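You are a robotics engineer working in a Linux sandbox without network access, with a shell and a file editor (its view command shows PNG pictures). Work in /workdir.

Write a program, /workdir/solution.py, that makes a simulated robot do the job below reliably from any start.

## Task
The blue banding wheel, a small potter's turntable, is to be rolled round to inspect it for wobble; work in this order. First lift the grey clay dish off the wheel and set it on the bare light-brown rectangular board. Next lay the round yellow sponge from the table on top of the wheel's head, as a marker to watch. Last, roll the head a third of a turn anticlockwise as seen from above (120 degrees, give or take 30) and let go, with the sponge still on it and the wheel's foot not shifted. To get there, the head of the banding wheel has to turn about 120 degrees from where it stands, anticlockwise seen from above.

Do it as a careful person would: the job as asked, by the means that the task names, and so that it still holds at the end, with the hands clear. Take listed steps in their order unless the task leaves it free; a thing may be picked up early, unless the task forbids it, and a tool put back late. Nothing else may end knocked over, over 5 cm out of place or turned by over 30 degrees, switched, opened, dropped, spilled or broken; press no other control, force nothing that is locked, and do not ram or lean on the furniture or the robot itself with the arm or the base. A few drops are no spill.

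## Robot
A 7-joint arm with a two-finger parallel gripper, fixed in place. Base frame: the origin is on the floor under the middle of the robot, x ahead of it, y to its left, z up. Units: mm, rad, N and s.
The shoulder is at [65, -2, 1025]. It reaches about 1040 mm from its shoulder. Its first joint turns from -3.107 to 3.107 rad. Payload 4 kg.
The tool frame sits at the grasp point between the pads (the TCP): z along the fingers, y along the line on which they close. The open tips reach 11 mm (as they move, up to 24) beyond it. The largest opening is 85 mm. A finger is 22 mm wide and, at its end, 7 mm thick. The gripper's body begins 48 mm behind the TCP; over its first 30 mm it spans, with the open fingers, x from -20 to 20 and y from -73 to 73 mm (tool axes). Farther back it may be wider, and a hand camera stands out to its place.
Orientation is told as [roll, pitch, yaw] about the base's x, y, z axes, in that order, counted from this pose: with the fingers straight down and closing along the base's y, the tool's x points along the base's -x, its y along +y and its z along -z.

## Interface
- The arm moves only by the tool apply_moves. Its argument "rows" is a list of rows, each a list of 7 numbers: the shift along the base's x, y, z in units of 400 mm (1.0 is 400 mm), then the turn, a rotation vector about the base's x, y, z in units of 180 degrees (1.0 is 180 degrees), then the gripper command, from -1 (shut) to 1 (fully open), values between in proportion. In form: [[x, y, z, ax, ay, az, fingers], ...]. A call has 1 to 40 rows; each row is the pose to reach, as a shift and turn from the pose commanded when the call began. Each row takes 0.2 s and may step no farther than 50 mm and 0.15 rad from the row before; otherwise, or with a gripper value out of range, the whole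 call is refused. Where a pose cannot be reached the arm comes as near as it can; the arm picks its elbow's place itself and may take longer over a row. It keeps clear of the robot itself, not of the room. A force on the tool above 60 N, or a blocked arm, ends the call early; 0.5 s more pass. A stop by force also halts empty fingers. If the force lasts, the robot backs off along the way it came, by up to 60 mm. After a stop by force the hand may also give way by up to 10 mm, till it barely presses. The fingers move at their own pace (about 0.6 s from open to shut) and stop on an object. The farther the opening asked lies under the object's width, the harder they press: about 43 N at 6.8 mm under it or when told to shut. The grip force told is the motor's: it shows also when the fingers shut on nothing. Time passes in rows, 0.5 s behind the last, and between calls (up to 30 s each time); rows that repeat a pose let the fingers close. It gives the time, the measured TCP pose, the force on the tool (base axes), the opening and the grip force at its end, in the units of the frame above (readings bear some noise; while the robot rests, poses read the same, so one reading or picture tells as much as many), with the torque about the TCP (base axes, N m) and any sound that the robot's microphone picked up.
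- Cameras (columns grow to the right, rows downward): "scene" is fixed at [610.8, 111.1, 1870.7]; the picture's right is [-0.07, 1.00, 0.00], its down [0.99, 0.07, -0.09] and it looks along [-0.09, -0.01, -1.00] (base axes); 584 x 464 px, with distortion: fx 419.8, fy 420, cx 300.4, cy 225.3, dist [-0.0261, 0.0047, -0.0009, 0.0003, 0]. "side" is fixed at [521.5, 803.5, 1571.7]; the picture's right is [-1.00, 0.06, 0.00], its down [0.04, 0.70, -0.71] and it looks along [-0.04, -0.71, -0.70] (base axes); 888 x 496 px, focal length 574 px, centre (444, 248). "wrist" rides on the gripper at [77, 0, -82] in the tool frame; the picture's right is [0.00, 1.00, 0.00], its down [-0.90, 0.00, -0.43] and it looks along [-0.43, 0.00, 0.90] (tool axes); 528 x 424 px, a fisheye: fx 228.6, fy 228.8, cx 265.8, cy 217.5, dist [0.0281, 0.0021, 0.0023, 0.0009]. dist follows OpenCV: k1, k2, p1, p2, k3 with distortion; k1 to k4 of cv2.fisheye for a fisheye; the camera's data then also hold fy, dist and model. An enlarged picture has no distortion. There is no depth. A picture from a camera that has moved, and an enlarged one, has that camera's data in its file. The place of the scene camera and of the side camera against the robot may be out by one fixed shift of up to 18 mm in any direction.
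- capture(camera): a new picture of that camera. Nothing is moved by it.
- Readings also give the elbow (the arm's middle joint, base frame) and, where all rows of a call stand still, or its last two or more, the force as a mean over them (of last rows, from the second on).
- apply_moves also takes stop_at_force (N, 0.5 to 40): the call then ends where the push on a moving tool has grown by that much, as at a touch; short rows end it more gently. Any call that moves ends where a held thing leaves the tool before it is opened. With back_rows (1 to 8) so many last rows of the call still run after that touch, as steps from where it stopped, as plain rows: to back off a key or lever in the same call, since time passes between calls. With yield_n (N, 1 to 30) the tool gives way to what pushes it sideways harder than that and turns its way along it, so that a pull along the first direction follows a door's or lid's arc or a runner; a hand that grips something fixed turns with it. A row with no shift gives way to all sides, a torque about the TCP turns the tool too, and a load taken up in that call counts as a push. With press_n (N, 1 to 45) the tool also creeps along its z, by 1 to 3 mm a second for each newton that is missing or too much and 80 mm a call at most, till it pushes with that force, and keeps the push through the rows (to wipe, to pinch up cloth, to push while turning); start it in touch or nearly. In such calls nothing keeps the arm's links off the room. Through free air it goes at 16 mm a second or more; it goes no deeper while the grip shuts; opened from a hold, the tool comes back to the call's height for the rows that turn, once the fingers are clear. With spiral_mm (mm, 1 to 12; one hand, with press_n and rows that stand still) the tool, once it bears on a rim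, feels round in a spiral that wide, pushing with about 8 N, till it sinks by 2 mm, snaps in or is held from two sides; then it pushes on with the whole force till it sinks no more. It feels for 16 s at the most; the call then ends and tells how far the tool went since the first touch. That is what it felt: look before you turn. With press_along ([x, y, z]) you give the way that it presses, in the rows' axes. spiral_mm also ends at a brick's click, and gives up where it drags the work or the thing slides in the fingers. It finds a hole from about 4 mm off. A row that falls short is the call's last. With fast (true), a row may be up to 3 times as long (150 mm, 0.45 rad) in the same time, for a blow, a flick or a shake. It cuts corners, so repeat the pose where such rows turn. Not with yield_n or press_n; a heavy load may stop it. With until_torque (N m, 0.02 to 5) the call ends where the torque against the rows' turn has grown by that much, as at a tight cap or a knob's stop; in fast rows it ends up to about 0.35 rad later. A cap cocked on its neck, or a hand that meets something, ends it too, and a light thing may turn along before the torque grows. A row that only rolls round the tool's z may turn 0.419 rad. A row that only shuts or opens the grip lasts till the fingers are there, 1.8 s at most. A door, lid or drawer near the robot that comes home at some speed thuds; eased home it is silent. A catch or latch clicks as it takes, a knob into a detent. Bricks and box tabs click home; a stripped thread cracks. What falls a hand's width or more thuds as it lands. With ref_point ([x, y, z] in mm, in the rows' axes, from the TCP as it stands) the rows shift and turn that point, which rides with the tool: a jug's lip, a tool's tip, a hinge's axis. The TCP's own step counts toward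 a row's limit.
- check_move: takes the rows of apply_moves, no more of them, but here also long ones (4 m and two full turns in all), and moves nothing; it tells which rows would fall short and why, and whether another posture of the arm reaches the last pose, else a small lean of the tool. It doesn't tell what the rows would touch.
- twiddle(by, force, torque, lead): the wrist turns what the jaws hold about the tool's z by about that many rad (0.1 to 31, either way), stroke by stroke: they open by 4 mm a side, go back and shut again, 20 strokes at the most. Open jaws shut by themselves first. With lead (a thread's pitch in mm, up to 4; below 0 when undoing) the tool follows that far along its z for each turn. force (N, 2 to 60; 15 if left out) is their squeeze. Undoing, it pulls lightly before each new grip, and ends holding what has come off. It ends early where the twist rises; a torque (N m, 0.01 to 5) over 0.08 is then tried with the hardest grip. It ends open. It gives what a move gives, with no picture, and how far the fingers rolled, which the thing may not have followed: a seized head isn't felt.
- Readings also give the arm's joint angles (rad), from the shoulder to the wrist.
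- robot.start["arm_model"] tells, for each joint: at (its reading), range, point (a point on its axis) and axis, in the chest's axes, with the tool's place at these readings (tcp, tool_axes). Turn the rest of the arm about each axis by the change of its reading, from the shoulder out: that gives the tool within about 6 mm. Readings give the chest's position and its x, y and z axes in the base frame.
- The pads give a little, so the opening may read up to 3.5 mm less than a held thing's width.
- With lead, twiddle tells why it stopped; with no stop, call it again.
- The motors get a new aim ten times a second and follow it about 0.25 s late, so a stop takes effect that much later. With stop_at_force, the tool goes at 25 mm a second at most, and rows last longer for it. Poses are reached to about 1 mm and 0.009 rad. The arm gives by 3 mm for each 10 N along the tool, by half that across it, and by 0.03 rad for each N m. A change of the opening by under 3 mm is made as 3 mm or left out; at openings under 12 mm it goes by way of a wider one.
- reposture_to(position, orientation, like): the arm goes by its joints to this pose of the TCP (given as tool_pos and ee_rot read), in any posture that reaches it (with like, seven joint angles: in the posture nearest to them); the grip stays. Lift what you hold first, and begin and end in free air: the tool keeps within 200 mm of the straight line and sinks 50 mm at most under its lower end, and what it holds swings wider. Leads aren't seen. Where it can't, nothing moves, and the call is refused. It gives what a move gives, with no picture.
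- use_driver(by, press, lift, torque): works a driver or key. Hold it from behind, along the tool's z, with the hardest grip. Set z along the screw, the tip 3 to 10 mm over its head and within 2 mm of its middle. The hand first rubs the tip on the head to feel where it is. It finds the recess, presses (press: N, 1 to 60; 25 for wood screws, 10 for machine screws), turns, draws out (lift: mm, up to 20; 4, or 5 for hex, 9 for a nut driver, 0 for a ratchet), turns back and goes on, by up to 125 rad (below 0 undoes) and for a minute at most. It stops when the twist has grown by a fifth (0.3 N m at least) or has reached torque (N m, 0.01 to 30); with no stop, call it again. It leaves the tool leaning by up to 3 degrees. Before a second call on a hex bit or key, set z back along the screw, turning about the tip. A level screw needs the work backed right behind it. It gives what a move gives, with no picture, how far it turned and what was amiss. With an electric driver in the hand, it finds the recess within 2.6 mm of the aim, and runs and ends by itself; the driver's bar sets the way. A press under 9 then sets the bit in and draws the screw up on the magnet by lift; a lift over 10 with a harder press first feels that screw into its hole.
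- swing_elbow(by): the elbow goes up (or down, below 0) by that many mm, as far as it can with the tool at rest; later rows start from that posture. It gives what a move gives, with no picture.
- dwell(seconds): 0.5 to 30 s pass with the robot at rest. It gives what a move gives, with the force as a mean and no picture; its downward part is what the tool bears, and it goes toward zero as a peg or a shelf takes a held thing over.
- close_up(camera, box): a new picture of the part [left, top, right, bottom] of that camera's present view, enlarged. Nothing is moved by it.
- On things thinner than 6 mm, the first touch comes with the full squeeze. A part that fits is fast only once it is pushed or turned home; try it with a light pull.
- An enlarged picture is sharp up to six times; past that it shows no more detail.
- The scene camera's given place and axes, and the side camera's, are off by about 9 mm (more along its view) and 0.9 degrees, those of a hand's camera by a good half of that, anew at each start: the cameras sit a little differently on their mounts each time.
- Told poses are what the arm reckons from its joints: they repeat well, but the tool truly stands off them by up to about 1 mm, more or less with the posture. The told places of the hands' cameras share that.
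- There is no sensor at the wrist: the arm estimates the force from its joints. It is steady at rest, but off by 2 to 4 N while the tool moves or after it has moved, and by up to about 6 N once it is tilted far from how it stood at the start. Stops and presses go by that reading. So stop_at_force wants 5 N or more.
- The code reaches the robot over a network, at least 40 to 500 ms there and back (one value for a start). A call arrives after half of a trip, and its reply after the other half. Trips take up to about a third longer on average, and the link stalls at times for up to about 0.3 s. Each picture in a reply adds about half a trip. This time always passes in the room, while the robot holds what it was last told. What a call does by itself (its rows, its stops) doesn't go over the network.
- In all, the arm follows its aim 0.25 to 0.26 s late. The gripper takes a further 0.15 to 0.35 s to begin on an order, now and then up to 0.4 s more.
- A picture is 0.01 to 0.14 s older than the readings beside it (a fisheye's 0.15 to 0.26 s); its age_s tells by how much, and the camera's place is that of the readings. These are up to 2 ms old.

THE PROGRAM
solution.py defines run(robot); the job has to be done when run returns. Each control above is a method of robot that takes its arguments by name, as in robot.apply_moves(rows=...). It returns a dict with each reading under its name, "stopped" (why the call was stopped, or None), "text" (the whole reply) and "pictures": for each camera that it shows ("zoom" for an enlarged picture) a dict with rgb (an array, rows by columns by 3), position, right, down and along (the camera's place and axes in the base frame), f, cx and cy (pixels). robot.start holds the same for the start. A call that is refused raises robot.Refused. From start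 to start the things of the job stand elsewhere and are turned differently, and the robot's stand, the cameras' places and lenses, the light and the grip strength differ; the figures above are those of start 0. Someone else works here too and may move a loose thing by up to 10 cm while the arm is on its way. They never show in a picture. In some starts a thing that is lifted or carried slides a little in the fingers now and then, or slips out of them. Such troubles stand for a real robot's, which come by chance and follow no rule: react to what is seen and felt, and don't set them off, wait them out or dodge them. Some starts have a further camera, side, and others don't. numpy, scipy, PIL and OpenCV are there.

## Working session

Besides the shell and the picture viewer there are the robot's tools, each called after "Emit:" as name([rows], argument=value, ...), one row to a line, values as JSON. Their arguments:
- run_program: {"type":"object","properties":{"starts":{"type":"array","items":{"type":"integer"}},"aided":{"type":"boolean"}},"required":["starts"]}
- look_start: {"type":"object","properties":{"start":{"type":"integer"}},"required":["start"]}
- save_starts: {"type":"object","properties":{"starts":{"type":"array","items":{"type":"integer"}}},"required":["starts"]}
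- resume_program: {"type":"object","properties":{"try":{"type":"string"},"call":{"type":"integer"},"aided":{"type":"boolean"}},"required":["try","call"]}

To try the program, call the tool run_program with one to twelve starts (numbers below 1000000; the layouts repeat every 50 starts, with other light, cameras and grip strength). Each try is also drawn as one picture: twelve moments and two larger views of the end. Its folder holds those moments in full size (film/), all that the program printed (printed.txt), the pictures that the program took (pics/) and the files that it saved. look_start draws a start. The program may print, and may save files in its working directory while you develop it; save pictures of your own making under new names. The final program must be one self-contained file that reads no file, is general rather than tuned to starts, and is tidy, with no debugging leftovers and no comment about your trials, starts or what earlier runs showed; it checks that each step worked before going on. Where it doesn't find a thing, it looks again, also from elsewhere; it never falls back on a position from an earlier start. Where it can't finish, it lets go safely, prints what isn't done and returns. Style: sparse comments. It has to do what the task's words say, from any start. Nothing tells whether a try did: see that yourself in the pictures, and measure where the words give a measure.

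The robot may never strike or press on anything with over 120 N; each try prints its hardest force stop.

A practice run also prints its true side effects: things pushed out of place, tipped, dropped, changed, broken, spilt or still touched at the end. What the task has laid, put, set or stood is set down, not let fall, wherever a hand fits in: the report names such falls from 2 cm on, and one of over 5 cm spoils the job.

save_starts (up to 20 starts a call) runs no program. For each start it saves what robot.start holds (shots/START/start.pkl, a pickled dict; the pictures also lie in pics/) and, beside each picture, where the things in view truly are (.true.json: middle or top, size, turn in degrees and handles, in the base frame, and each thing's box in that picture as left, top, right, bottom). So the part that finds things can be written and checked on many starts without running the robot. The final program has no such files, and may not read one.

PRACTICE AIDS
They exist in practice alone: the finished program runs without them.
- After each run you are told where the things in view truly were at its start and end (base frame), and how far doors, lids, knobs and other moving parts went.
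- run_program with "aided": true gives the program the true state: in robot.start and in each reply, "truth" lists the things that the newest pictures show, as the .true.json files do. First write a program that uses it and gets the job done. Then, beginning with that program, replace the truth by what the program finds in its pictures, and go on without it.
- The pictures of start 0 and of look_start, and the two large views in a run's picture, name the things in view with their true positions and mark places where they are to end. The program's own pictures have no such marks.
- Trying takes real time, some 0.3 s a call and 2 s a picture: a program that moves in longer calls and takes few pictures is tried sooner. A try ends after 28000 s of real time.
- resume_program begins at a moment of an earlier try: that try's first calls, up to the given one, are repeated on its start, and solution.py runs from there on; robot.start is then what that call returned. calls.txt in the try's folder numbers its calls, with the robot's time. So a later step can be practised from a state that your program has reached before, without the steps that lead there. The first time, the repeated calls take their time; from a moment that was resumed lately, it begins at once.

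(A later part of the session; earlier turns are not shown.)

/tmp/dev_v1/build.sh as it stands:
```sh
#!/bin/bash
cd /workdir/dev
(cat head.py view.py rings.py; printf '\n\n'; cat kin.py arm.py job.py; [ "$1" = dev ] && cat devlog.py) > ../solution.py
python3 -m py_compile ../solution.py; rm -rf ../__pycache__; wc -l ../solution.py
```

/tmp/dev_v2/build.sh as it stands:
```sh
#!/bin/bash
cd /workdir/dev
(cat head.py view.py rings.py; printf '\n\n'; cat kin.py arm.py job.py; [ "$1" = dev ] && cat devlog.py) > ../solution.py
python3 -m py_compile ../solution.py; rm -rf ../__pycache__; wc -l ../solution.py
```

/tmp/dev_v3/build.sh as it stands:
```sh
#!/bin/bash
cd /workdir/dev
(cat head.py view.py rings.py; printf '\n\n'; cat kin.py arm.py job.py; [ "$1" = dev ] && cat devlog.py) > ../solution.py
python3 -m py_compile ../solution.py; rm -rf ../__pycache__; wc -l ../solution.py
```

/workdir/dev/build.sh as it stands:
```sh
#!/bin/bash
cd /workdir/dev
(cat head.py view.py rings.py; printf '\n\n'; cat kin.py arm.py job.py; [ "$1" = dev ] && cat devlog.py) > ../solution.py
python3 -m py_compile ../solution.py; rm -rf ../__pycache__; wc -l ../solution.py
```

Emit:
run_program(starts=[165,157,168,169], aided=true)

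```text
start 165: the program ran to its end; ended at 164 s after 61 calls; force stops 0; side effects: none; picture: runs/021_start165/film.png
truly, at the start (base frame, mm): clay dish middle [525.0, 365.0, 892.0], turned -90.0 degrees; spare board middle [343.0, 99.0, 783.0], turned -1.0 degrees; round sponge middle [781.0, -70.0, 798.0]; banding wheel top [525.0, 365.0, 880.0], turned -90.0 degrees; head of the banding wheel middle [525.0, 365.0, 871.0], turned to -0.0 degrees (shut 0.0, open 360.0)
truly, at the end (base frame, mm): clay dish middle [344.0, 105.0, 799.0], turned -80.0 degrees; spare board middle [343.0, 99.0, 783.0], turned -1.0 degrees; round sponge middle [553.0, 275.0, 803.0]; banding wheel top [525.0, 365.0, 880.0], turned -90.0 degrees; head of the banding wheel middle [525.0, 365.0, 871.0], turned to -0.0 degrees (shut 0.0, open 360.0); banding wheel middle [525.0, 365.0, 811.0], turned -90.0 degrees; rolling pin middle [655.0, 116.0, 801.0], turned 44.0 degrees; clay scrap middle [658.0, -105.0, 792.0], turned -87.0 degrees; clay scrap middle [629.0, -125.0, 783.0], turned -90.0 degrees; clay scrap middle [699.0, -72.0, 783.0], turned -90.0 degrees; clay scrap middle [670.0, -103.0, 783.0], turned -90.0 degrees; clay scrap middle [698.0, -99.0, 790.0], turned -90.0 degrees
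truly, parts that move: head of the banding wheel turns from 0 (shut) to 360 (open) degrees: -0 at the start, -0 to 0.3 on the way, -0 at the end
{'dropsponge': 0.52}
Stopped: the hand cannot get at the sponge. Not done: lay the sponge on the wheel, turn the head.
calls 61

start 157: the program ran to its end; ended at 212 s after 102 calls; force stops 0; side effects: none; picture: runs/021_start157/film.png
truly, at the start (base frame, mm): clay dish middle [669.0, 365.0, 892.0], turned -90.0 degrees; spare board middle [508.0, 128.0, 783.0], turned -1.0 degrees; round sponge middle [881.0, -70.0, 798.0]; banding wheel top [669.0, 365.0, 880.0], turned -90.0 degrees; head of the banding wheel middle [669.0, 365.0, 871.0], turned to -0.0 degrees (shut 0.0, open 360.0)
truly, at the end (base frame, mm): clay dish middle [507.0, 135.0, 799.0], turned -77.0 degrees; spare board middle [508.0, 128.0, 783.0], turned -1.0 degrees; round sponge middle [666.0, 392.0, 898.0]; banding wheel top [669.0, 365.0, 880.0], turned 31.0 degrees; head of the banding wheel middle [669.0, 365.0, 871.0], turned to 120.7 degrees (shut 0.0, open 360.0); banding wheel middle [669.0, 365.0, 811.0], turned -90.0 degrees; rolling pin middle [793.0, 122.0, 801.0], turned 44.0 degrees
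truly, parts that move: head of the banding wheel turns from 0 (shut) to 360 (open) degrees: -0 at the start, -0 to 124.4 on the way, 120.7 at the end; lever of the tile press turns from 0 (shut) to 88 (open) degrees: -0 at the start, -0 to -0 on the way, -0 at the end; lifting knob of the tile press slides from 0 (shut) to 10 (open) mm: -0 at the start, -0 to -0 on the way, -0 at the end
{'dropsponge': 0.62}
The head has turned by 112 degrees.
calls 102

start 168: the program ran to its end; ended at 204 s after 84 calls; force stops 0; side effects: none; picture: runs/021_start168/film.png
truly, at the start (base frame, mm): clay dish middle [795.0, 365.0, 892.0], turned -90.0 degrees; spare board middle [420.0, 144.0, 783.0], turned -24.0 degrees; round sponge middle [831.0, -70.0, 798.0]; banding wheel top [795.0, 365.0, 880.0], turned -90.0 degrees; head of the banding wheel middle [795.0, 365.0, 871.0], turned to -0.0 degrees (shut 0.0, open 360.0); clay scrap middle [679.0, -125.0, 783.0], turned -90.0 degrees; clay scrap middle [708.0, -105.0, 792.0], turned -87.0 degrees; clay scrap middle [720.0, -103.0, 783.0], turned -90.0 degrees; clay scrap middle [748.0, -99.0, 790.0], turned -90.0 degrees; clay scrap middle [749.0, -72.0, 783.0], turned -90.0 degrees; clay scrap middle [748.0, -103.0, 783.0], turned -90.0 degrees
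truly, at the end (base frame, mm): clay dish middle [424.0, 145.0, 799.0], turned -61.0 degrees; spare board middle [420.0, 144.0, 783.0], turned -24.0 degrees; round sponge middle [796.0, 392.0, 898.0]; banding wheel top [795.0, 365.0, 880.0], turned 29.0 degrees; head of the banding wheel middle [795.0, 365.0, 871.0], turned to 118.7 degrees (shut 0.0, open 360.0); banding wheel middle [795.0, 365.0, 811.0], turned -90.0 degrees; rolling pin middle [919.0, 122.0, 801.0], turned 44.0 degrees; lever of the tile press middle [957.0, 545.0, 834.0], turned to -0.0 degrees (shut 0.0, open 88.0); lifting knob of the tile press middle [1000.0, 516.0, 809.0], slid to -0.0 (shut 0.0, open 10.0)
truly, parts that move: head of the banding wheel turns from 0 (shut) to 360 (open) degrees: -0 at the start, -0.5 to 120.3 on the way, 118.7 at the end; lever of the tile press turns from 0 (shut) to 88 (open) degrees: -0 at the start, -0 to -0 on the way, -0 at the end; lifting knob of the tile press slides from 0 (shut) to 10 (open) mm: -0 at the start, -0 to -0 on the way, -0 at the end
{'dropsponge': 0.7}
The head has turned by 116 degrees.
calls 84

start 169: the program ran to its end; ended at 129 s after 59 calls; force stops 0; side effects: none; picture: runs/021_start169/film.png
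truly, at the start (base frame, mm): clay dish middle [881.0, 315.0, 892.0], turned -90.0 degrees; spare board middle [620.0, 196.0, 783.0], turned 97.0 degrees; round sponge middle [881.0, -120.0, 798.0]; banding wheel top [881.0, 315.0, 880.0], turned -90.0 degrees; head of the banding wheel middle [881.0, 315.0, 871.0], turned to -0.0 degrees (shut 0.0, open 360.0)
truly, at the end (base frame, mm): clay dish middle [622.0, 195.0, 799.0], turned -61.0 degrees; spare board middle [620.0, 196.0, 783.0], turned 97.0 degrees; round sponge middle [894.0, 174.0, 798.0]; banding wheel top [881.0, 315.0, 880.0], turned -93.0 degrees; head of the banding wheel middle [881.0, 315.0, 871.0], turned to -2.7 degrees (shut 0.0, open 360.0); banding wheel middle [881.0, 315.0, 811.0], turned -90.0 degrees; rolling pin middle [1005.0, 72.0, 801.0], turned 44.0 degrees; clay scrap middle [799.0, -122.0, 783.0], turned -90.0 degrees; clay scrap middle [798.0, -149.0, 790.0], turned -90.0 degrees; clay scrap middle [757.0, -155.0, 792.0], turned -87.0 degrees; clay scrap middle [770.0, -153.0, 783.0], turned -90.0 degrees; clay scrap middle [798.0, -153.0, 783.0], turned -90.0 degrees; clay scrap middle [848.0, -144.0, 783.0], turned -90.0 degrees; clay scrap middle [834.0, -162.0, 783.0], turned -90.0 degrees; clay scrap middle [729.0, -176.0, 783.0], turned -90.0 degrees; clay scrap middle [830.0, -169.0, 789.0], turned -89.0 degrees
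truly, parts that move: head of the banding wheel turns from 0 (shut) to 360 (open) degrees: -0 at the start, -2.7 to 0.1 on the way, -2.7 at the end; lever of the tile press turns from 0 (shut) to 88 (open) degrees: -0 at the start, -0 to -0 on the way, -0 at the end; lifting knob of the tile press slides from 0 (shut) to 10 (open) mm: -0 at the start, -0 to -0 on the way, -0 at the end
{'dropsponge': 0.7}
Stopped: the hand cannot get at the sponge. Not done: lay the sponge on the wheel, turn the head.
calls 59
```

```bash
cd /workdir/dev && ./build.sh && awk 'length>120{print FILENAME": "FNR": "length}' ../solution.py; python3 -m pyflakes ../solution.py 2>&1 | head; grep -n "open(\|pickle\|truth" ../solution.py; md5sum ../solution.py
```

```text
912 ../solution.py
python3.13: No module named pyflakes
bfcb2111046c77cb8c56572159fef4c0  ../solution.py
```

Emit:
run_program(starts=[20,21,22,23,24,25,26,27,28,29])

```text
start 20: the program ran to its end; ended at 163 s after 69 calls; force stops 0; side effects: none; picture: runs/022_start20/film.png
truly, at the start (base frame, mm): clay dish middle [650.0, 402.0, 892.0], turned -90.0 degrees; spare board middle [437.0, 56.0, 783.0], turned -163.0 degrees; round sponge middle [831.0, -70.0, 798.0]; banding wheel top [650.0, 402.0, 880.0], turned -90.0 degrees; head of the banding wheel middle [650.0, 402.0, 871.0], turned to -0.0 degrees (shut 0.0, open 360.0); clay scrap middle [679.0, -126.0, 783.0], turned -90.0 degrees; clay scrap middle [707.0, -105.0, 792.0], turned -87.0 degrees; clay scrap middle [720.0, -103.0, 783.0], turned -90.0 degrees; clay scrap middle [748.0, -99.0, 790.0], turned -90.0 degrees
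truly, at the end (base frame, mm): clay dish middle [438.0, 52.0, 799.0], turned -90.0 degrees; spare board middle [437.0, 56.0, 783.0], turned -163.0 degrees; round sponge middle [648.0, 430.0, 898.0]; banding wheel top [650.0, 402.0, 880.0], turned 29.0 degrees; head of the banding wheel middle [650.0, 402.0, 871.0], turned to 119.5 degrees (shut 0.0, open 360.0); banding wheel middle [650.0, 402.0, 811.0], turned -90.0 degrees; rolling pin middle [774.0, 159.0, 801.0], turned 44.0 degrees
truly, parts that move: head of the banding wheel turns from 0 (shut) to 360 (open) degrees: -0 at the start, -0.1 to 120.8 on the way, 119.5 at the end; lever of the tile press turns from 0 (shut) to 88 (open) degrees: -0 at the start, -0 to -0 on the way, -0 at the end; lifting knob of the tile press slides from 0 (shut) to 10 (open) mm: -0 at the start, -0 to -0 on the way, -0 at the end
The head has turned by 116 degrees.

start 21: the program ran to its end; ended at 168 s after 69 calls; force stops 0; side effects: none; picture: runs/022_start21/film.png
truly, at the start (base frame, mm): clay dish middle [650.0, 369.0, 892.0], turned -90.0 degrees; spare board middle [412.0, -3.0, 783.0], turned -165.0 degrees; round sponge middle [831.0, -120.0, 798.0]; banding wheel top [650.0, 369.0, 880.0], turned -90.0 degrees; head of the banding wheel middle [650.0, 369.0, 871.0], turned to -0.0 degrees (shut 0.0, open 360.0); clay scrap middle [679.0, -176.0, 783.0], turned -90.0 degrees
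truly, at the end (base frame, mm): clay dish middle [415.0, -8.0, 799.0], turned -91.0 degrees; spare board middle [412.0, -3.0, 783.0], turned -165.0 degrees; round sponge middle [651.0, 396.0, 898.0]; banding wheel top [650.0, 369.0, 880.0], turned 27.0 degrees; head of the banding wheel middle [650.0, 369.0, 871.0], turned to 116.7 degrees (shut 0.0, open 360.0); banding wheel middle [650.0, 369.0, 811.0], turned -90.0 degrees; rolling pin middle [774.0, 125.0, 801.0], turned 44.0 degrees
truly, parts that move: head of the banding wheel turns from 0 (shut) to 360 (open) degrees: -0 at the start, -0.9 to 118.2 on the way, 116.7 at the end; lever of the tile press turns from 0 (shut) to 88 (open) degrees: -0 at the start, -0 to -0 on the way, -0 at the end; lifting knob of the tile press slides from 0 (shut) to 10 (open) mm: -0 at the start, -0 to -0 on the way, -0 at the end
The head has turned by 114 degrees.

start 22: the program ran to its end; ended at 193 s after 86 calls; force stops 0; side effects: none; picture: runs/022_start22/film.png
truly, at the start (base frame, mm): clay dish middle [605.0, 315.0, 892.0], turned -90.0 degrees; spare board middle [396.0, -17.0, 783.0], turned -61.0 degrees; round sponge middle [831.0, -120.0, 798.0]; banding wheel top [605.0, 315.0, 880.0], turned -90.0 degrees; head of the banding wheel middle [605.0, 315.0, 871.0], turned to -0.0 degrees (shut 0.0, open 360.0)
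truly, at the end (base frame, mm): clay dish middle [397.0, -16.0, 799.0], turned -91.0 degrees; spare board middle [396.0, -17.0, 783.0], turned -61.0 degrees; round sponge middle [608.0, 342.0, 898.0]; banding wheel top [605.0, 315.0, 880.0], turned 20.0 degrees; head of the banding wheel middle [605.0, 315.0, 871.0], turned to 110.4 degrees (shut 0.0, open 360.0); banding wheel middle [605.0, 315.0, 811.0], turned -90.0 degrees; rolling pin middle [729.0, 72.0, 801.0], turned 44.0 degrees
truly, parts that move: head of the banding wheel turns from 0 (shut) to 360 (open) degrees: -0 at the start, -8.4 to 111.1 on the way, 110.4 at the end; lever of the tile press turns from 0 (shut) to 88 (open) degrees: -0 at the start, -0 to -0 on the way, -0 at the end; lifting knob of the tile press slides from 0 (shut) to 10 (open) mm: -0 at the start, -0 to -0 on the way, -0 at the end
The head has turned by 115 degrees.

start 23: the program ran to its end; ended at 164 s after 69 calls; force stops 0; side effects: none; picture: runs/022_start23/film.png
truly, at the start (base frame, mm): clay dish middle [818.0, 315.0, 892.0], turned -90.0 degrees; spare board middle [473.0, -77.0, 783.0], turned -169.0 degrees; round sponge middle [881.0, -120.0, 798.0]; banding wheel top [818.0, 315.0, 880.0], turned -90.0 degrees; head of the banding wheel middle [818.0, 315.0, 871.0], turned to -0.0 degrees (shut 0.0, open 360.0)
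truly, at the end (base frame, mm): clay dish middle [476.0, -77.0, 799.0], turned -90.0 degrees; spare board middle [473.0, -77.0, 783.0], turned -169.0 degrees; round sponge middle [820.0, 341.0, 898.0]; banding wheel top [818.0, 315.0, 880.0], turned 27.0 degrees; head of the banding wheel middle [818.0, 315.0, 871.0], turned to 117.4 degrees (shut 0.0, open 360.0); banding wheel middle [818.0, 315.0, 811.0], turned -90.0 degrees; rolling pin middle [942.0, 72.0, 801.0], turned 44.0 degrees; lever of the tile press middle [1007.0, 495.0, 834.0], turned to -0.0 degrees (shut 0.0, open 88.0); lifting knob of the tile press middle [1050.0, 466.0, 809.0], slid to -0.0 (shut 0.0, open 10.0)
truly, parts that move: head of the banding wheel turns from 0 (shut) to 360 (open) degrees: -0 at the start, -0.9 to 119.6 on the way, 117.4 at the end; lever of the tile press turns from 0 (shut) to 88 (open) degrees: -0 at the start, -0 to -0 on the way, -0 at the end; lifting knob of the tile press slides from 0 (shut) to 10 (open) mm: -0 at the start, -0 to -0 on the way, -0 at the end
The head has turned by 114 degrees.

start 24: the program ran to its end; ended at 158 s after 69 calls; force stops 0; side effects: none; picture: runs/022_start24/film.png
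truly, at the start (base frame, mm): clay dish middle [788.0, 372.0, 892.0], turned 176.0 degrees; spare board middle [486.0, 152.0, 783.0], turned 140.0 degrees; round sponge middle [881.0, -70.0, 798.0]; banding wheel top [783.0, 365.0, 880.0], turned -90.0 degrees; head of the banding wheel middle [783.0, 365.0, 871.0], turned to -0.0 degrees (shut 0.0, open 360.0)
truly, at the end (base frame, mm): clay dish middle [488.0, 162.0, 799.0], turned -155.0 degrees; spare board middle [486.0, 152.0, 783.0], turned 140.0 degrees; round sponge middle [785.0, 391.0, 898.0]; banding wheel top [783.0, 365.0, 880.0], turned 24.0 degrees; head of the banding wheel middle [783.0, 365.0, 871.0], turned to 114.2 degrees (shut 0.0, open 360.0); banding wheel middle [783.0, 365.0, 811.0], turned -90.0 degrees; rolling pin middle [907.0, 122.0, 801.0], turned 44.0 degrees; lever of the tile press middle [1007.0, 545.0, 834.0], turned to -0.0 degrees (shut 0.0, open 88.0)
truly, parts that move: head of the banding wheel turns from 0 (shut) to 360 (open) degrees: -0 at the start, -1.1 to 117.3 on the way, 114.2 at the end; lever of the tile press turns from 0 (shut) to 88 (open) degrees: -0 at the start, -0 to -0 on the way, -0 at the end; lifting knob of the tile press slides from 0 (shut) to 10 (open) mm: -0 at the start, -0 to -0 on the way, -0 at the end
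The head has turned by 111 degrees.

start 25: the program ran to its end; ended at 147 s after 69 calls; force stops 0; side effects: none; picture: runs/022_start25/film.png
truly, at the start (base frame, mm): clay dish middle [787.0, 315.0, 892.0], turned -90.0 degrees; spare board middle [476.0, 96.0, 783.0], turned -20.0 degrees; round sponge middle [831.0, -120.0, 798.0]; banding wheel top [787.0, 315.0, 880.0], turned -90.0 degrees; head of the banding wheel middle [787.0, 315.0, 871.0], turned to -0.0 degrees (shut 0.0, open 360.0); banding wheel middle [787.0, 315.0, 811.0], turned -90.0 degrees
truly, at the end (base frame, mm): clay dish middle [477.0, 100.0, 799.0], turned -71.0 degrees; spare board middle [476.0, 96.0, 783.0], turned -20.0 degrees; round sponge middle [791.0, 342.0, 898.0]; banding wheel top [787.0, 315.0, 880.0], turned 27.0 degrees; head of the banding wheel middle [787.0, 315.0, 871.0], turned to 117.3 degrees (shut 0.0, open 360.0); banding wheel middle [787.0, 315.0, 811.0], turned -90.0 degrees; rolling pin middle [912.0, 72.0, 801.0], turned 44.0 degrees; lever of the tile press middle [957.0, 495.0, 834.0], turned to -0.0 degrees (shut 0.0, open 88.0); lifting knob of the tile press middle [1000.0, 466.0, 809.0], slid to -0.0 (shut 0.0, open 10.0)
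truly, parts that move: head of the banding wheel turns from 0 (shut) to 360 (open) degrees: -0 at the start, -2.4 to 119.4 on the way, 117.3 at the end; lever of the tile press turns from 0 (shut) to 88 (open) degrees: -0 at the start, -0 to -0 on the way, -0 at the end; lifting knob of the tile press slides from 0 (shut) to 10 (open) mm: -0 at the start, -0 to -0 on the way, -0 at the end
The head has turned by 116 degrees.

start 26: the program ran to its end; ended at 158 s after 68 calls; force stops 0; side effects: none; picture: runs/022_start26/film.png
truly, at the start (base frame, mm): clay dish middle [825.0, 365.0, 892.0], turned -90.0 degrees; spare board middle [438.0, 43.0, 783.0], turned -60.0 degrees; round sponge middle [831.0, -70.0, 798.0]; banding wheel top [825.0, 365.0, 880.0], turned -90.0 degrees; head of the banding wheel middle [825.0, 365.0, 871.0], turned to -0.0 degrees (shut 0.0, open 360.0)
truly, at the end (base frame, mm): clay dish middle [443.0, 42.0, 799.0], turned -71.0 degrees; spare board middle [438.0, 43.0, 783.0], turned -60.0 degrees; round sponge middle [825.0, 391.0, 898.0]; banding wheel top [825.0, 365.0, 880.0], turned 28.0 degrees; head of the banding wheel middle [825.0, 365.0, 871.0], turned to 117.8 degrees (shut 0.0, open 360.0); banding wheel middle [825.0, 365.0, 811.0], turned -90.0 degrees; lever of the tile press middle [957.0, 545.0, 834.0], turned to -0.0 degrees (shut 0.0, open 88.0); rolling pin middle [949.0, 122.0, 801.0], turned 44.0 degrees; lifting knob of the tile press middle [1000.0, 516.0, 809.0], slid to -0.0 (shut 0.0, open 10.0)
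truly, parts that move: head of the banding wheel turns from 0 (shut) to 360 (open) degrees: -0 at the start, -0.5 to 119.5 on the way, 117.8 at the end; lever of the tile press turns from 0 (shut) to 88 (open) degrees: -0 at the start, -0 to -0 on the way, -0 at the end; lifting knob of the tile press slides from 0 (shut) to 10 (open) mm: -0 at the start, -0 to -0 on the way, -0 at the end
The head has turned by 115 degrees.

start 27: the program ran to its end; ended at 155 s after 70 calls; force stops 0; side effects: none; picture: runs/022_start27/film.png
truly, at the start (base frame, mm): clay dish middle [796.0, 365.0, 892.0], turned -90.0 degrees; spare board middle [528.0, 105.0, 783.0], turned 78.0 degrees; round sponge middle [831.0, -70.0, 798.0]; banding wheel top [796.0, 365.0, 880.0], turned -90.0 degrees; head of the banding wheel middle [796.0, 365.0, 871.0], turned to -0.0 degrees (shut 0.0, open 360.0)
truly, at the end (base frame, mm): clay dish middle [531.0, 105.0, 799.0], turned -80.0 degrees; spare board middle [528.0, 105.0, 783.0], turned 78.0 degrees; round sponge middle [797.0, 392.0, 898.0]; banding wheel top [796.0, 365.0, 880.0], turned 27.0 degrees; head of the banding wheel middle [796.0, 365.0, 871.0], turned to 116.5 degrees (shut 0.0, open 360.0); banding wheel middle [796.0, 365.0, 811.0], turned -90.0 degrees; rolling pin middle [921.0, 122.0, 801.0], turned 44.0 degrees; lever of the tile press middle [957.0, 545.0, 834.0], turned to -0.0 degrees (shut 0.0, open 88.0); lifting knob of the tile press middle [1000.0, 516.0, 809.0], slid to -0.0 (shut 0.0, open 10.0)
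truly, parts that move: head of the banding wheel turns from 0 (shut) to 360 (open) degrees: -0 at the start, -3.2 to 117.6 on the way, 116.5 at the end; lever of the tile press turns from 0 (shut) to 88 (open) degrees: -0 at the start, -0 to -0 on the way, -0 at the end; lifting knob of the tile press slides from 0 (shut) to 10 (open) mm: -0 at the start, -0 to -0 on the way, -0 at the end
The head has turned by 118 degrees.

start 28: the program ran to its end; ended at 189 s after 71 calls; force stops 0; side effects: none; picture: runs/022_start28/film.png
truly, at the start (base frame, mm): clay dish middle [653.0, 415.0, 892.0], turned -90.0 degrees; spare board middle [341.0, 160.0, 783.0], turned -97.0 degrees; round sponge middle [781.0, -20.0, 798.0]; banding wheel top [653.0, 415.0, 880.0], turned -90.0 degrees; head of the banding wheel middle [653.0, 415.0, 871.0], turned to -0.0 degrees (shut 0.0, open 360.0)
truly, at the end (base frame, mm): clay dish middle [336.0, 166.0, 799.0], turned -64.0 degrees; spare board middle [341.0, 160.0, 783.0], turned -97.0 degrees; round sponge middle [649.0, 440.0, 898.0]; banding wheel top [653.0, 415.0, 880.0], turned 28.0 degrees; head of the banding wheel middle [653.0, 415.0, 871.0], turned to 118.4 degrees (shut 0.0, open 360.0); banding wheel middle [653.0, 415.0, 811.0], turned -90.0 degrees; rolling pin middle [777.0, 172.0, 801.0], turned 44.0 degrees; lever of the tile press middle [907.0, 595.0, 834.0], turned to -0.0 degrees (shut 0.0, open 88.0)
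truly, parts that move: head of the banding wheel turns from 0 (shut) to 360 (open) degrees: -0 at the start, -0.8 to 120.3 on the way, 118.4 at the end; lever of the tile press turns from 0 (shut) to 88 (open) degrees: -0 at the start, -0 to -0 on the way, -0 at the end; lifting knob of the tile press slides from 0 (shut) to 10 (open) mm: -0 at the start, -0 to -0 on the way, -0 at the end
The head has turned by 115 degrees.

start 29: the program ran to its end; ended at 158 s after 68 calls; force stops 0; side effects: none; picture: runs/022_start29/film.png
truly, at the start (base frame, mm): clay dish middle [824.0, 415.0, 892.0], turned -90.0 degrees; spare board middle [489.0, 142.0, 783.0], turned 4.0 degrees; round sponge middle [831.0, -20.0, 798.0]; banding wheel top [824.0, 415.0, 880.0], turned -90.0 degrees; head of the banding wheel middle [824.0, 415.0, 871.0], turned to -0.0 degrees (shut 0.0, open 360.0)
truly, at the end (base frame, mm): clay dish middle [490.0, 149.0, 799.0], turned -27.0 degrees; spare board middle [489.0, 142.0, 783.0], turned 4.0 degrees; round sponge middle [825.0, 443.0, 898.0]; banding wheel top [824.0, 415.0, 880.0], turned 30.0 degrees; head of the banding wheel middle [824.0, 415.0, 871.0], turned to 120.1 degrees (shut 0.0, open 360.0); banding wheel middle [824.0, 415.0, 811.0], turned -90.0 degrees; rolling pin middle [948.0, 172.0, 801.0], turned 44.0 degrees; lever of the tile press middle [957.0, 595.0, 834.0], turned to -0.0 degrees (shut 0.0, open 88.0); lifting knob of the tile press middle [1000.0, 566.0, 809.0], slid to -0.0 (shut 0.0, open 10.0)
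truly, parts that move: head of the banding wheel turns from 0 (shut) to 360 (open) degrees: -0 at the start, -0.7 to 121.1 on the way, 120.1 at the end; lever of the tile press turns from 0 (shut) to 88 (open) degrees: -0 at the start, -0 to -0 on the way, -0 at the end; lifting knob of the tile press slides from 0 (shut) to 10 (open) mm: -0 at the start, -0 to -0 on the way, -0 at the end
The head has turned by 117 degrees.
```

```bash
cd /workdir/runs/022_start22 && ls . film | head -40; sed -n 15,60p calls.txt | cut -c1-220
```

```text
.:
calls.txt
film
film.png
pics
printed.txt
solution.py

film:
00_0s.png
01_15s.png
02_33s.png
03_51s.png
04_65s.png
05_78s.png
06_95s.png
07_108s.png
08_123s.png
09_149s.png
10_169s.png
11_193s.png
15 39.7 s capture
16 50.5 s reposture_to
17 50.7 s capture
18 51.3 s close_up
19 54.8 s apply_moves
20 59.4 s reposture_to
21 60.5 s apply_moves
22 60.7 s capture
23 63.5 s apply_moves
24 65.4 s apply_moves
25 67.1 s apply_moves
26 68.8 s apply_moves
27 70.7 s apply_moves
28 72.4 s apply_moves
29 74.3 s apply_moves
30 75.5 s apply_moves
31 77.5 s apply_moves
32 78.4 s apply_moves
33 80.7 s apply_moves
34 85.6 s reposture_to
35 85.8 s capture
36 86.3 s close_up
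37 90.4 s apply_moves
38 94.5 s reposture_to
39 95.7 s apply_moves
40 95.8 s capture
41 98.6 s apply_moves
42 100.6 s apply_moves
43 102.3 s apply_moves
44 104.0 s apply_moves
45 105.9 s apply_moves
46 108.4 s apply_moves
47 110.4 s apply_moves
48 112.3 s apply_moves
49 112.5 s capture
50 116.6 s apply_moves
51 119.8 s apply_moves
52 122.1 s apply_moves
53 123.2 s apply_moves
54 125.3 s apply_moves
55 127.4 s apply_moves
56 129.7 s apply_moves
57 135.2 s reposture_to
58 135.4 s capture
59 136.1 s close_up
60 137.8 s capture
```

View /workdir/runs/022_start22/film.png

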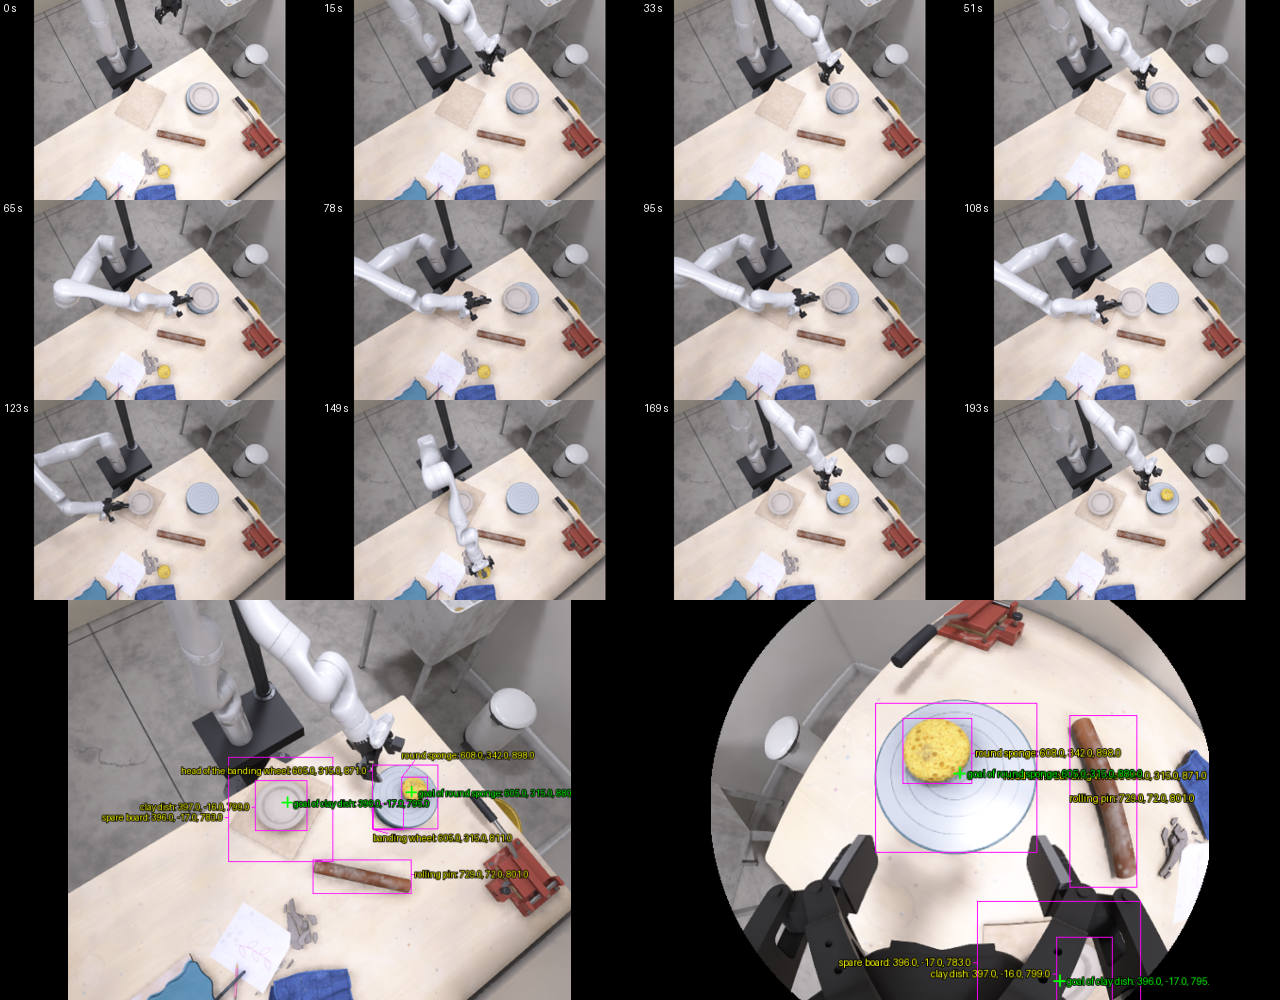

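Emit:
run_program(starts=[30,31,32,33,34,35,36,37,38,39])

```text
start 30: the program ran to its end; ended at 149 s after 69 calls; force stops 0; side effects: none; picture: runs/023_start30/film.png
truly, at the start (base frame, mm): clay dish middle [725.0, 315.0, 892.0], turned -90.0 degrees; spare board middle [486.0, 72.0, 783.0], turned -92.0 degrees; round sponge middle [831.0, -120.0, 798.0]; banding wheel top [725.0, 315.0, 880.0], turned -90.0 degrees; head of the banding wheel middle [725.0, 315.0, 871.0], turned to -0.0 degrees (shut 0.0, open 360.0)
truly, at the end (base frame, mm): clay dish middle [487.0, 73.0, 799.0], turned -78.0 degrees; spare board middle [486.0, 72.0, 783.0], turned -92.0 degrees; round sponge middle [724.0, 341.0, 898.0]; banding wheel top [725.0, 315.0, 880.0], turned 30.0 degrees; head of the banding wheel middle [725.0, 315.0, 871.0], turned to 120.1 degrees (shut 0.0, open 360.0); banding wheel middle [725.0, 315.0, 811.0], turned -90.0 degrees; rolling pin middle [850.0, 72.0, 801.0], turned 44.0 degrees; lever of the tile press middle [957.0, 495.0, 834.0], turned to -0.0 degrees (shut 0.0, open 88.0)
truly, parts that move: head of the banding wheel turns from 0 (shut) to 360 (open) degrees: -0 at the start, -0 to 121.7 on the way, 120.1 at the end; lever of the tile press turns from 0 (shut) to 88 (open) degrees: -0 at the start, -0 to -0 on the way, -0 at the end; lifting knob of the tile press slides from 0 (shut) to 10 (open) mm: -0 at the start, -0 to -0 on the way, -0 at the end
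The head has turned by 115 degrees.

start 31: the program ran to its end; ended at 96 s after 23 calls; force stops 0; side effects: none; picture: runs/023_start31/film.png
truly, at the start (base frame, mm): clay dish middle [278.0, 865.0, 892.0], turned -45.0 degrees; spare board middle [87.0, 572.0, 783.0], turned -80.0 degrees; round sponge middle [637.0, 609.0, 798.0]; banding wheel top [278.0, 865.0, 880.0], turned -45.0 degrees; head of the banding wheel middle [278.0, 865.0, 871.0], turned to -0.0 degrees (shut 0.0, open 360.0)
truly, at the end (base frame, mm): clay dish middle [278.0, 865.0, 892.0], turned -45.0 degrees; spare board middle [87.0, 572.0, 783.0], turned -80.0 degrees; round sponge middle [637.0, 609.0, 798.0]; banding wheel top [278.0, 865.0, 880.0], turned -45.0 degrees; head of the banding wheel middle [278.0, 865.0, 871.0], turned to -0.0 degrees (shut 0.0, open 360.0); slip brush middle [1056.0, 78.0, 841.0], turned -11.0 degrees; clay slab middle [936.0, 235.0, 796.0], turned -45.0 degrees; ware board middle [944.0, 226.0, 783.0], turned -45.0 degrees; slip cup middle [1084.0, 106.0, 808.0], turned -45.0 degrees; sgraffito tool middle [812.0, 351.0, 794.0], turned -34.0 degrees
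truly, parts that move: head of the banding wheel turns from 0 (shut) to 360 (open) degrees: -0 at the start, -0 to -0 on the way, -0 at the end
Stopped: the banding wheel was not found. Not done: set the dish on the board, lay the sponge on the wheel, turn the head.

start 32: the program ran to its end; ended at 166 s after 69 calls; force stops 0; side effects: none; picture: runs/023_start32/film.png
truly, at the start (base frame, mm): clay dish middle [594.0, 366.0, 892.0], turned -90.0 degrees; spare board middle [382.0, 33.0, 783.0], turned -95.0 degrees; round sponge middle [831.0, -70.0, 798.0]; banding wheel top [611.0, 365.0, 880.0], turned -90.0 degrees; head of the banding wheel middle [611.0, 365.0, 871.0], turned to -0.0 degrees (shut 0.0, open 360.0)
truly, at the end (base frame, mm): clay dish middle [378.0, 34.0, 799.0], turned -92.0 degrees; spare board middle [382.0, 33.0, 783.0], turned -95.0 degrees; round sponge middle [609.0, 392.0, 898.0]; banding wheel top [611.0, 365.0, 880.0], turned 27.0 degrees; head of the banding wheel middle [611.0, 365.0, 871.0], turned to 117.3 degrees (shut 0.0, open 360.0); banding wheel middle [611.0, 365.0, 811.0], turned -90.0 degrees; rolling pin middle [735.0, 122.0, 801.0], turned 44.0 degrees
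truly, parts that move: head of the banding wheel turns from 0 (shut) to 360 (open) degrees: -0 at the start, -2.4 to 118.6 on the way, 117.3 at the end; lever of the tile press turns from 0 (shut) to 88 (open) degrees: -0 at the start, -0 to -0 on the way, -0 at the end; lifting knob of the tile press slides from 0 (shut) to 10 (open) mm: -0 at the start, -0 to -0 on the way, -0 at the end
The head has turned by 115 degrees.

start 33: the program ran to its end; ended at 161 s after 69 calls; force stops 0; side effects: none; picture: runs/023_start33/film.png
truly, at the start (base frame, mm): clay dish middle [700.0, 391.0, 892.0], turned -90.0 degrees; spare board middle [426.0, -6.0, 783.0], turned -90.0 degrees; round sponge middle [881.0, -120.0, 798.0]; banding wheel top [700.0, 391.0, 880.0], turned -90.0 degrees; head of the banding wheel middle [700.0, 391.0, 871.0], turned to -0.0 degrees (shut 0.0, open 360.0)
truly, at the end (base frame, mm): clay dish middle [424.0, -4.0, 799.0], turned -79.0 degrees; spare board middle [426.0, -6.0, 783.0], turned -90.0 degrees; round sponge middle [698.0, 417.0, 898.0]; banding wheel top [700.0, 391.0, 880.0], turned 29.0 degrees; head of the banding wheel middle [700.0, 391.0, 871.0], turned to 118.7 degrees (shut 0.0, open 360.0); banding wheel middle [700.0, 391.0, 811.0], turned -90.0 degrees; rolling pin middle [824.0, 148.0, 801.0], turned 44.0 degrees
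truly, parts that move: head of the banding wheel turns from 0 (shut) to 360 (open) degrees: -0 at the start, -0.1 to 122 on the way, 118.7 at the end; lever of the tile press turns from 0 (shut) to 88 (open) degrees: -0 at the start, -0 to -0 on the way, -0 at the end; lifting knob of the tile press slides from 0 (shut) to 10 (open) mm: -0 at the start, -0 to -0 on the way, -0 at the end
The head has turned by 114 degrees.

start 34: the program ran to its end; ended at 159 s after 69 calls; force stops 0; side effects: none; picture: runs/023_start34/film.png
truly, at the start (base frame, mm): clay dish middle [795.0, 365.0, 892.0], turned -90.0 degrees; spare board middle [474.0, 61.0, 783.0], turned -163.0 degrees; round sponge middle [831.0, -70.0, 798.0]; banding wheel top [795.0, 365.0, 880.0], turned -90.0 degrees; head of the banding wheel middle [795.0, 365.0, 871.0], turned to -0.0 degrees (shut 0.0, open 360.0)
truly, at the end (base frame, mm): clay dish middle [483.0, 59.0, 799.0], turned -71.0 degrees; spare board middle [474.0, 61.0, 783.0], turned -163.0 degrees; round sponge middle [794.0, 393.0, 898.0]; banding wheel top [795.0, 365.0, 880.0], turned 33.0 degrees; head of the banding wheel middle [795.0, 365.0, 871.0], turned to 122.6 degrees (shut 0.0, open 360.0); banding wheel middle [795.0, 365.0, 811.0], turned -90.0 degrees; rolling pin middle [920.0, 122.0, 801.0], turned 44.0 degrees; lever of the tile press middle [957.0, 545.0, 834.0], turned to -0.0 degrees (shut 0.0, open 88.0); lifting knob of the tile press middle [1000.0, 516.0, 809.0], slid to -0.0 (shut 0.0, open 10.0)
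truly, parts that move: head of the banding wheel turns from 0 (shut) to 360 (open) degrees: -0 at the start, -1.1 to 122.6 on the way, 122.6 at the end; lever of the tile press turns from 0 (shut) to 88 (open) degrees: -0 at the start, -0 to -0 on the way, -0 at the end; lifting knob of the tile press slides from 0 (shut) to 10 (open) mm: -0 at the start, -0 to -0 on the way, -0 at the end
The head has turned by 120 degrees.

start 35: the program ran to its end; ended at 152 s after 69 calls; force stops 0; side effects: none; picture: runs/023_start35/film.png
truly, at the start (base frame, mm): clay dish middle [787.0, 415.0, 892.0], turned -90.0 degrees; spare board middle [404.0, 117.0, 783.0], turned 158.0 degrees; round sponge middle [831.0, -20.0, 798.0]; banding wheel top [787.0, 415.0, 880.0], turned -90.0 degrees; head of the banding wheel middle [787.0, 415.0, 871.0], turned to -0.0 degrees (shut 0.0, open 360.0)
truly, at the end (base frame, mm): clay dish middle [404.0, 115.0, 799.0], turned -62.0 degrees; spare board middle [404.0, 117.0, 783.0], turned 158.0 degrees; round sponge middle [785.0, 442.0, 898.0]; banding wheel top [787.0, 415.0, 880.0], turned 28.0 degrees; head of the banding wheel middle [787.0, 415.0, 871.0], turned to 117.7 degrees (shut 0.0, open 360.0); banding wheel middle [787.0, 415.0, 811.0], turned -90.0 degrees; rolling pin middle [911.0, 172.0, 801.0], turned 44.0 degrees; lever of the tile press middle [957.0, 595.0, 834.0], turned to -0.0 degrees (shut 0.0, open 88.0); lifting knob of the tile press middle [1000.0, 566.0, 809.0], slid to -0.0 (shut 0.0, open 10.0)
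truly, parts that move: head of the banding wheel turns from 0 (shut) to 360 (open) degrees: -0 at the start, -1.8 to 118.7 on the way, 117.7 at the end; lever of the tile press turns from 0 (shut) to 88 (open) degrees: -0 at the start, -0 to -0 on the way, -0 at the end; lifting knob of the tile press slides from 0 (shut) to 10 (open) mm: -0 at the start, -0 to -0 on the way, -0 at the end
The head has turned by 114 degrees.

start 36: the program ran to its end; ended at 161 s after 69 calls; force stops 0; side effects: none; picture: runs/023_start36/film.png
truly, at the start (base frame, mm): clay dish middle [735.0, 365.0, 892.0], turned -90.0 degrees; spare board middle [468.0, 156.0, 783.0], turned -104.0 degrees; round sponge middle [831.0, -70.0, 798.0]; banding wheel top [735.0, 365.0, 880.0], turned -90.0 degrees; head of the banding wheel middle [735.0, 365.0, 871.0], turned to -0.0 degrees (shut 0.0, open 360.0)
truly, at the end (base frame, mm): clay dish middle [470.0, 158.0, 799.0], turned -68.0 degrees; spare board middle [468.0, 156.0, 783.0], turned -104.0 degrees; round sponge middle [733.0, 391.0, 898.0]; banding wheel top [735.0, 365.0, 880.0], turned 34.0 degrees; head of the banding wheel middle [735.0, 365.0, 871.0], turned to 123.8 degrees (shut 0.0, open 360.0); banding wheel middle [735.0, 365.0, 811.0], turned -90.0 degrees; rolling pin middle [859.0, 122.0, 801.0], turned 44.0 degrees; lever of the tile press middle [957.0, 545.0, 834.0], turned to -0.0 degrees (shut 0.0, open 88.0)
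truly, parts that move: head of the banding wheel turns from 0 (shut) to 360 (open) degrees: -0 at the start, -0 to 125.8 on the way, 123.8 at the end; lever of the tile press turns from 0 (shut) to 88 (open) degrees: -0 at the start, -0 to -0 on the way, -0 at the end; lifting knob of the tile press slides from 0 (shut) to 10 (open) mm: -0 at the start, -0 to -0 on the way, -0 at the end
The head has turned by 115 degrees.

start 37: the program ran to its end; ended at 176 s after 69 calls; force stops 0; side effects: none; picture: runs/023_start37/film.png
truly, at the start (base frame, mm): clay dish middle [700.0, 423.0, 892.0], turned -90.0 degrees; spare board middle [463.0, 156.0, 783.0], turned 1.0 degrees; round sponge middle [881.0, -70.0, 798.0]; banding wheel top [700.0, 423.0, 880.0], turned -90.0 degrees; head of the banding wheel middle [700.0, 423.0, 871.0], turned to -0.0 degrees (shut 0.0, open 360.0)
truly, at the end (base frame, mm): clay dish middle [461.0, 154.0, 799.0], turned -69.0 degrees; spare board middle [463.0, 156.0, 783.0], turned 1.0 degrees; round sponge middle [700.0, 450.0, 898.0]; banding wheel top [700.0, 423.0, 880.0], turned 26.0 degrees; head of the banding wheel middle [700.0, 423.0, 871.0], turned to 116.4 degrees (shut 0.0, open 360.0); banding wheel middle [700.0, 423.0, 811.0], turned -90.0 degrees; rolling pin middle [824.0, 180.0, 801.0], turned 44.0 degrees
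truly, parts that move: head of the banding wheel turns from 0 (shut) to 360 (open) degrees: -0 at the start, -0 to 119.5 on the way, 116.4 at the end; lever of the tile press turns from 0 (shut) to 88 (open) degrees: -0 at the start, -0 to -0 on the way, -0 at the end; lifting knob of the tile press slides from 0 (shut) to 10 (open) mm: -0 at the start, -0 to -0 on the way, -0 at the end
The head has turned by 112 degrees.

start 38: the program ran to its end; ended at 148 s after 68 calls; force stops 0; side effects: none; picture: runs/023_start38/film.png
truly, at the start (base frame, mm): clay dish middle [833.0, 315.0, 892.0], turned -90.0 degrees; spare board middle [535.0, 110.0, 783.0], turned -54.0 degrees; round sponge middle [831.0, -120.0, 798.0]; banding wheel top [833.0, 315.0, 880.0], turned -90.0 degrees; head of the banding wheel middle [833.0, 315.0, 871.0], turned to -0.0 degrees (shut 0.0, open 360.0); clay scrap middle [679.0, -176.0, 783.0], turned -90.0 degrees; clay scrap middle [707.0, -155.0, 792.0], turned -87.0 degrees
truly, at the end (base frame, mm): clay dish middle [537.0, 112.0, 799.0], turned -70.0 degrees; spare board middle [535.0, 110.0, 783.0], turned -54.0 degrees; round sponge middle [837.0, 342.0, 898.0]; banding wheel top [833.0, 315.0, 880.0], turned 29.0 degrees; head of the banding wheel middle [833.0, 315.0, 871.0], turned to 119.0 degrees (shut 0.0, open 360.0); banding wheel middle [833.0, 315.0, 811.0], turned -90.0 degrees; lever of the tile press middle [957.0, 495.0, 834.0], turned to -0.0 degrees (shut 0.0, open 88.0); rolling pin middle [957.0, 72.0, 801.0], turned 44.0 degrees; lifting knob of the tile press middle [1000.0, 466.0, 809.0], slid to -0.0 (shut 0.0, open 10.0)
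truly, parts that move: head of the banding wheel turns from 0 (shut) to 360 (open) degrees: -0 at the start, -0.7 to 119 on the way, 119 at the end; lever of the tile press turns from 0 (shut) to 88 (open) degrees: -0 at the start, -0 to -0 on the way, -0 at the end; lifting knob of the tile press slides from 0 (shut) to 10 (open) mm: -0 at the start, -0 to -0 on the way, -0 at the end
The head has turned by 116 degrees.

start 39: the program ran to its end; ended at 186 s after 69 calls; force stops 0; side effects: none; picture: runs/023_start39/film.png
truly, at the start (base frame, mm): clay dish middle [563.0, 365.0, 892.0], turned -90.0 degrees; spare board middle [316.0, 302.0, 783.0], turned -84.0 degrees; round sponge middle [781.0, -70.0, 798.0]; banding wheel top [563.0, 365.0, 880.0], turned -90.0 degrees; head of the banding wheel middle [563.0, 365.0, 871.0], turned to -0.0 degrees (shut 0.0, open 360.0); clay scrap middle [629.0, -126.0, 783.0], turned -90.0 degrees; clay scrap middle [657.0, -105.0, 792.0], turned -87.0 degrees; clay scrap middle [670.0, -103.0, 783.0], turned -90.0 degrees; clay scrap middle [698.0, -99.0, 790.0], turned -90.0 degrees; clay scrap middle [699.0, -72.0, 783.0], turned -90.0 degrees; clay scrap middle [698.0, -103.0, 783.0], turned -90.0 degrees; rolling pin middle [687.0, 122.0, 801.0], turned 44.0 degrees; clay scrap middle [697.0, -142.0, 783.0], turned -90.0 degrees; clay scrap middle [730.0, -119.0, 789.0], turned -89.0 degrees; clay scrap middle [734.0, -112.0, 783.0], turned -90.0 degrees; clay scrap middle [748.0, -94.0, 783.0], turned -90.0 degrees
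truly, at the end (base frame, mm): clay dish middle [315.0, 301.0, 799.0], turned -100.0 degrees; spare board middle [316.0, 302.0, 783.0], turned -84.0 degrees; round sponge middle [562.0, 393.0, 898.0]; banding wheel top [563.0, 365.0, 880.0], turned 27.0 degrees; head of the banding wheel middle [563.0, 365.0, 871.0], turned to 116.9 degrees (shut 0.0, open 360.0); banding wheel middle [563.0, 365.0, 811.0], turned -90.0 degrees; rolling pin middle [687.0, 122.0, 801.0], turned 44.0 degrees
truly, parts that move: head of the banding wheel turns from 0 (shut) to 360 (open) degrees: -0 at the start, -1.3 to 118.7 on the way, 116.9 at the end; lever of the tile press turns from 0 (shut) to 88 (open) degrees: -0 at the start, -0 to -0 on the way, -0 at the end; lifting knob of the tile press slides from 0 (shut) to 10 (open) mm: -0 at the start, -0 to -0 on the way, -0 at the end
The head has turned by 115 degrees.
```

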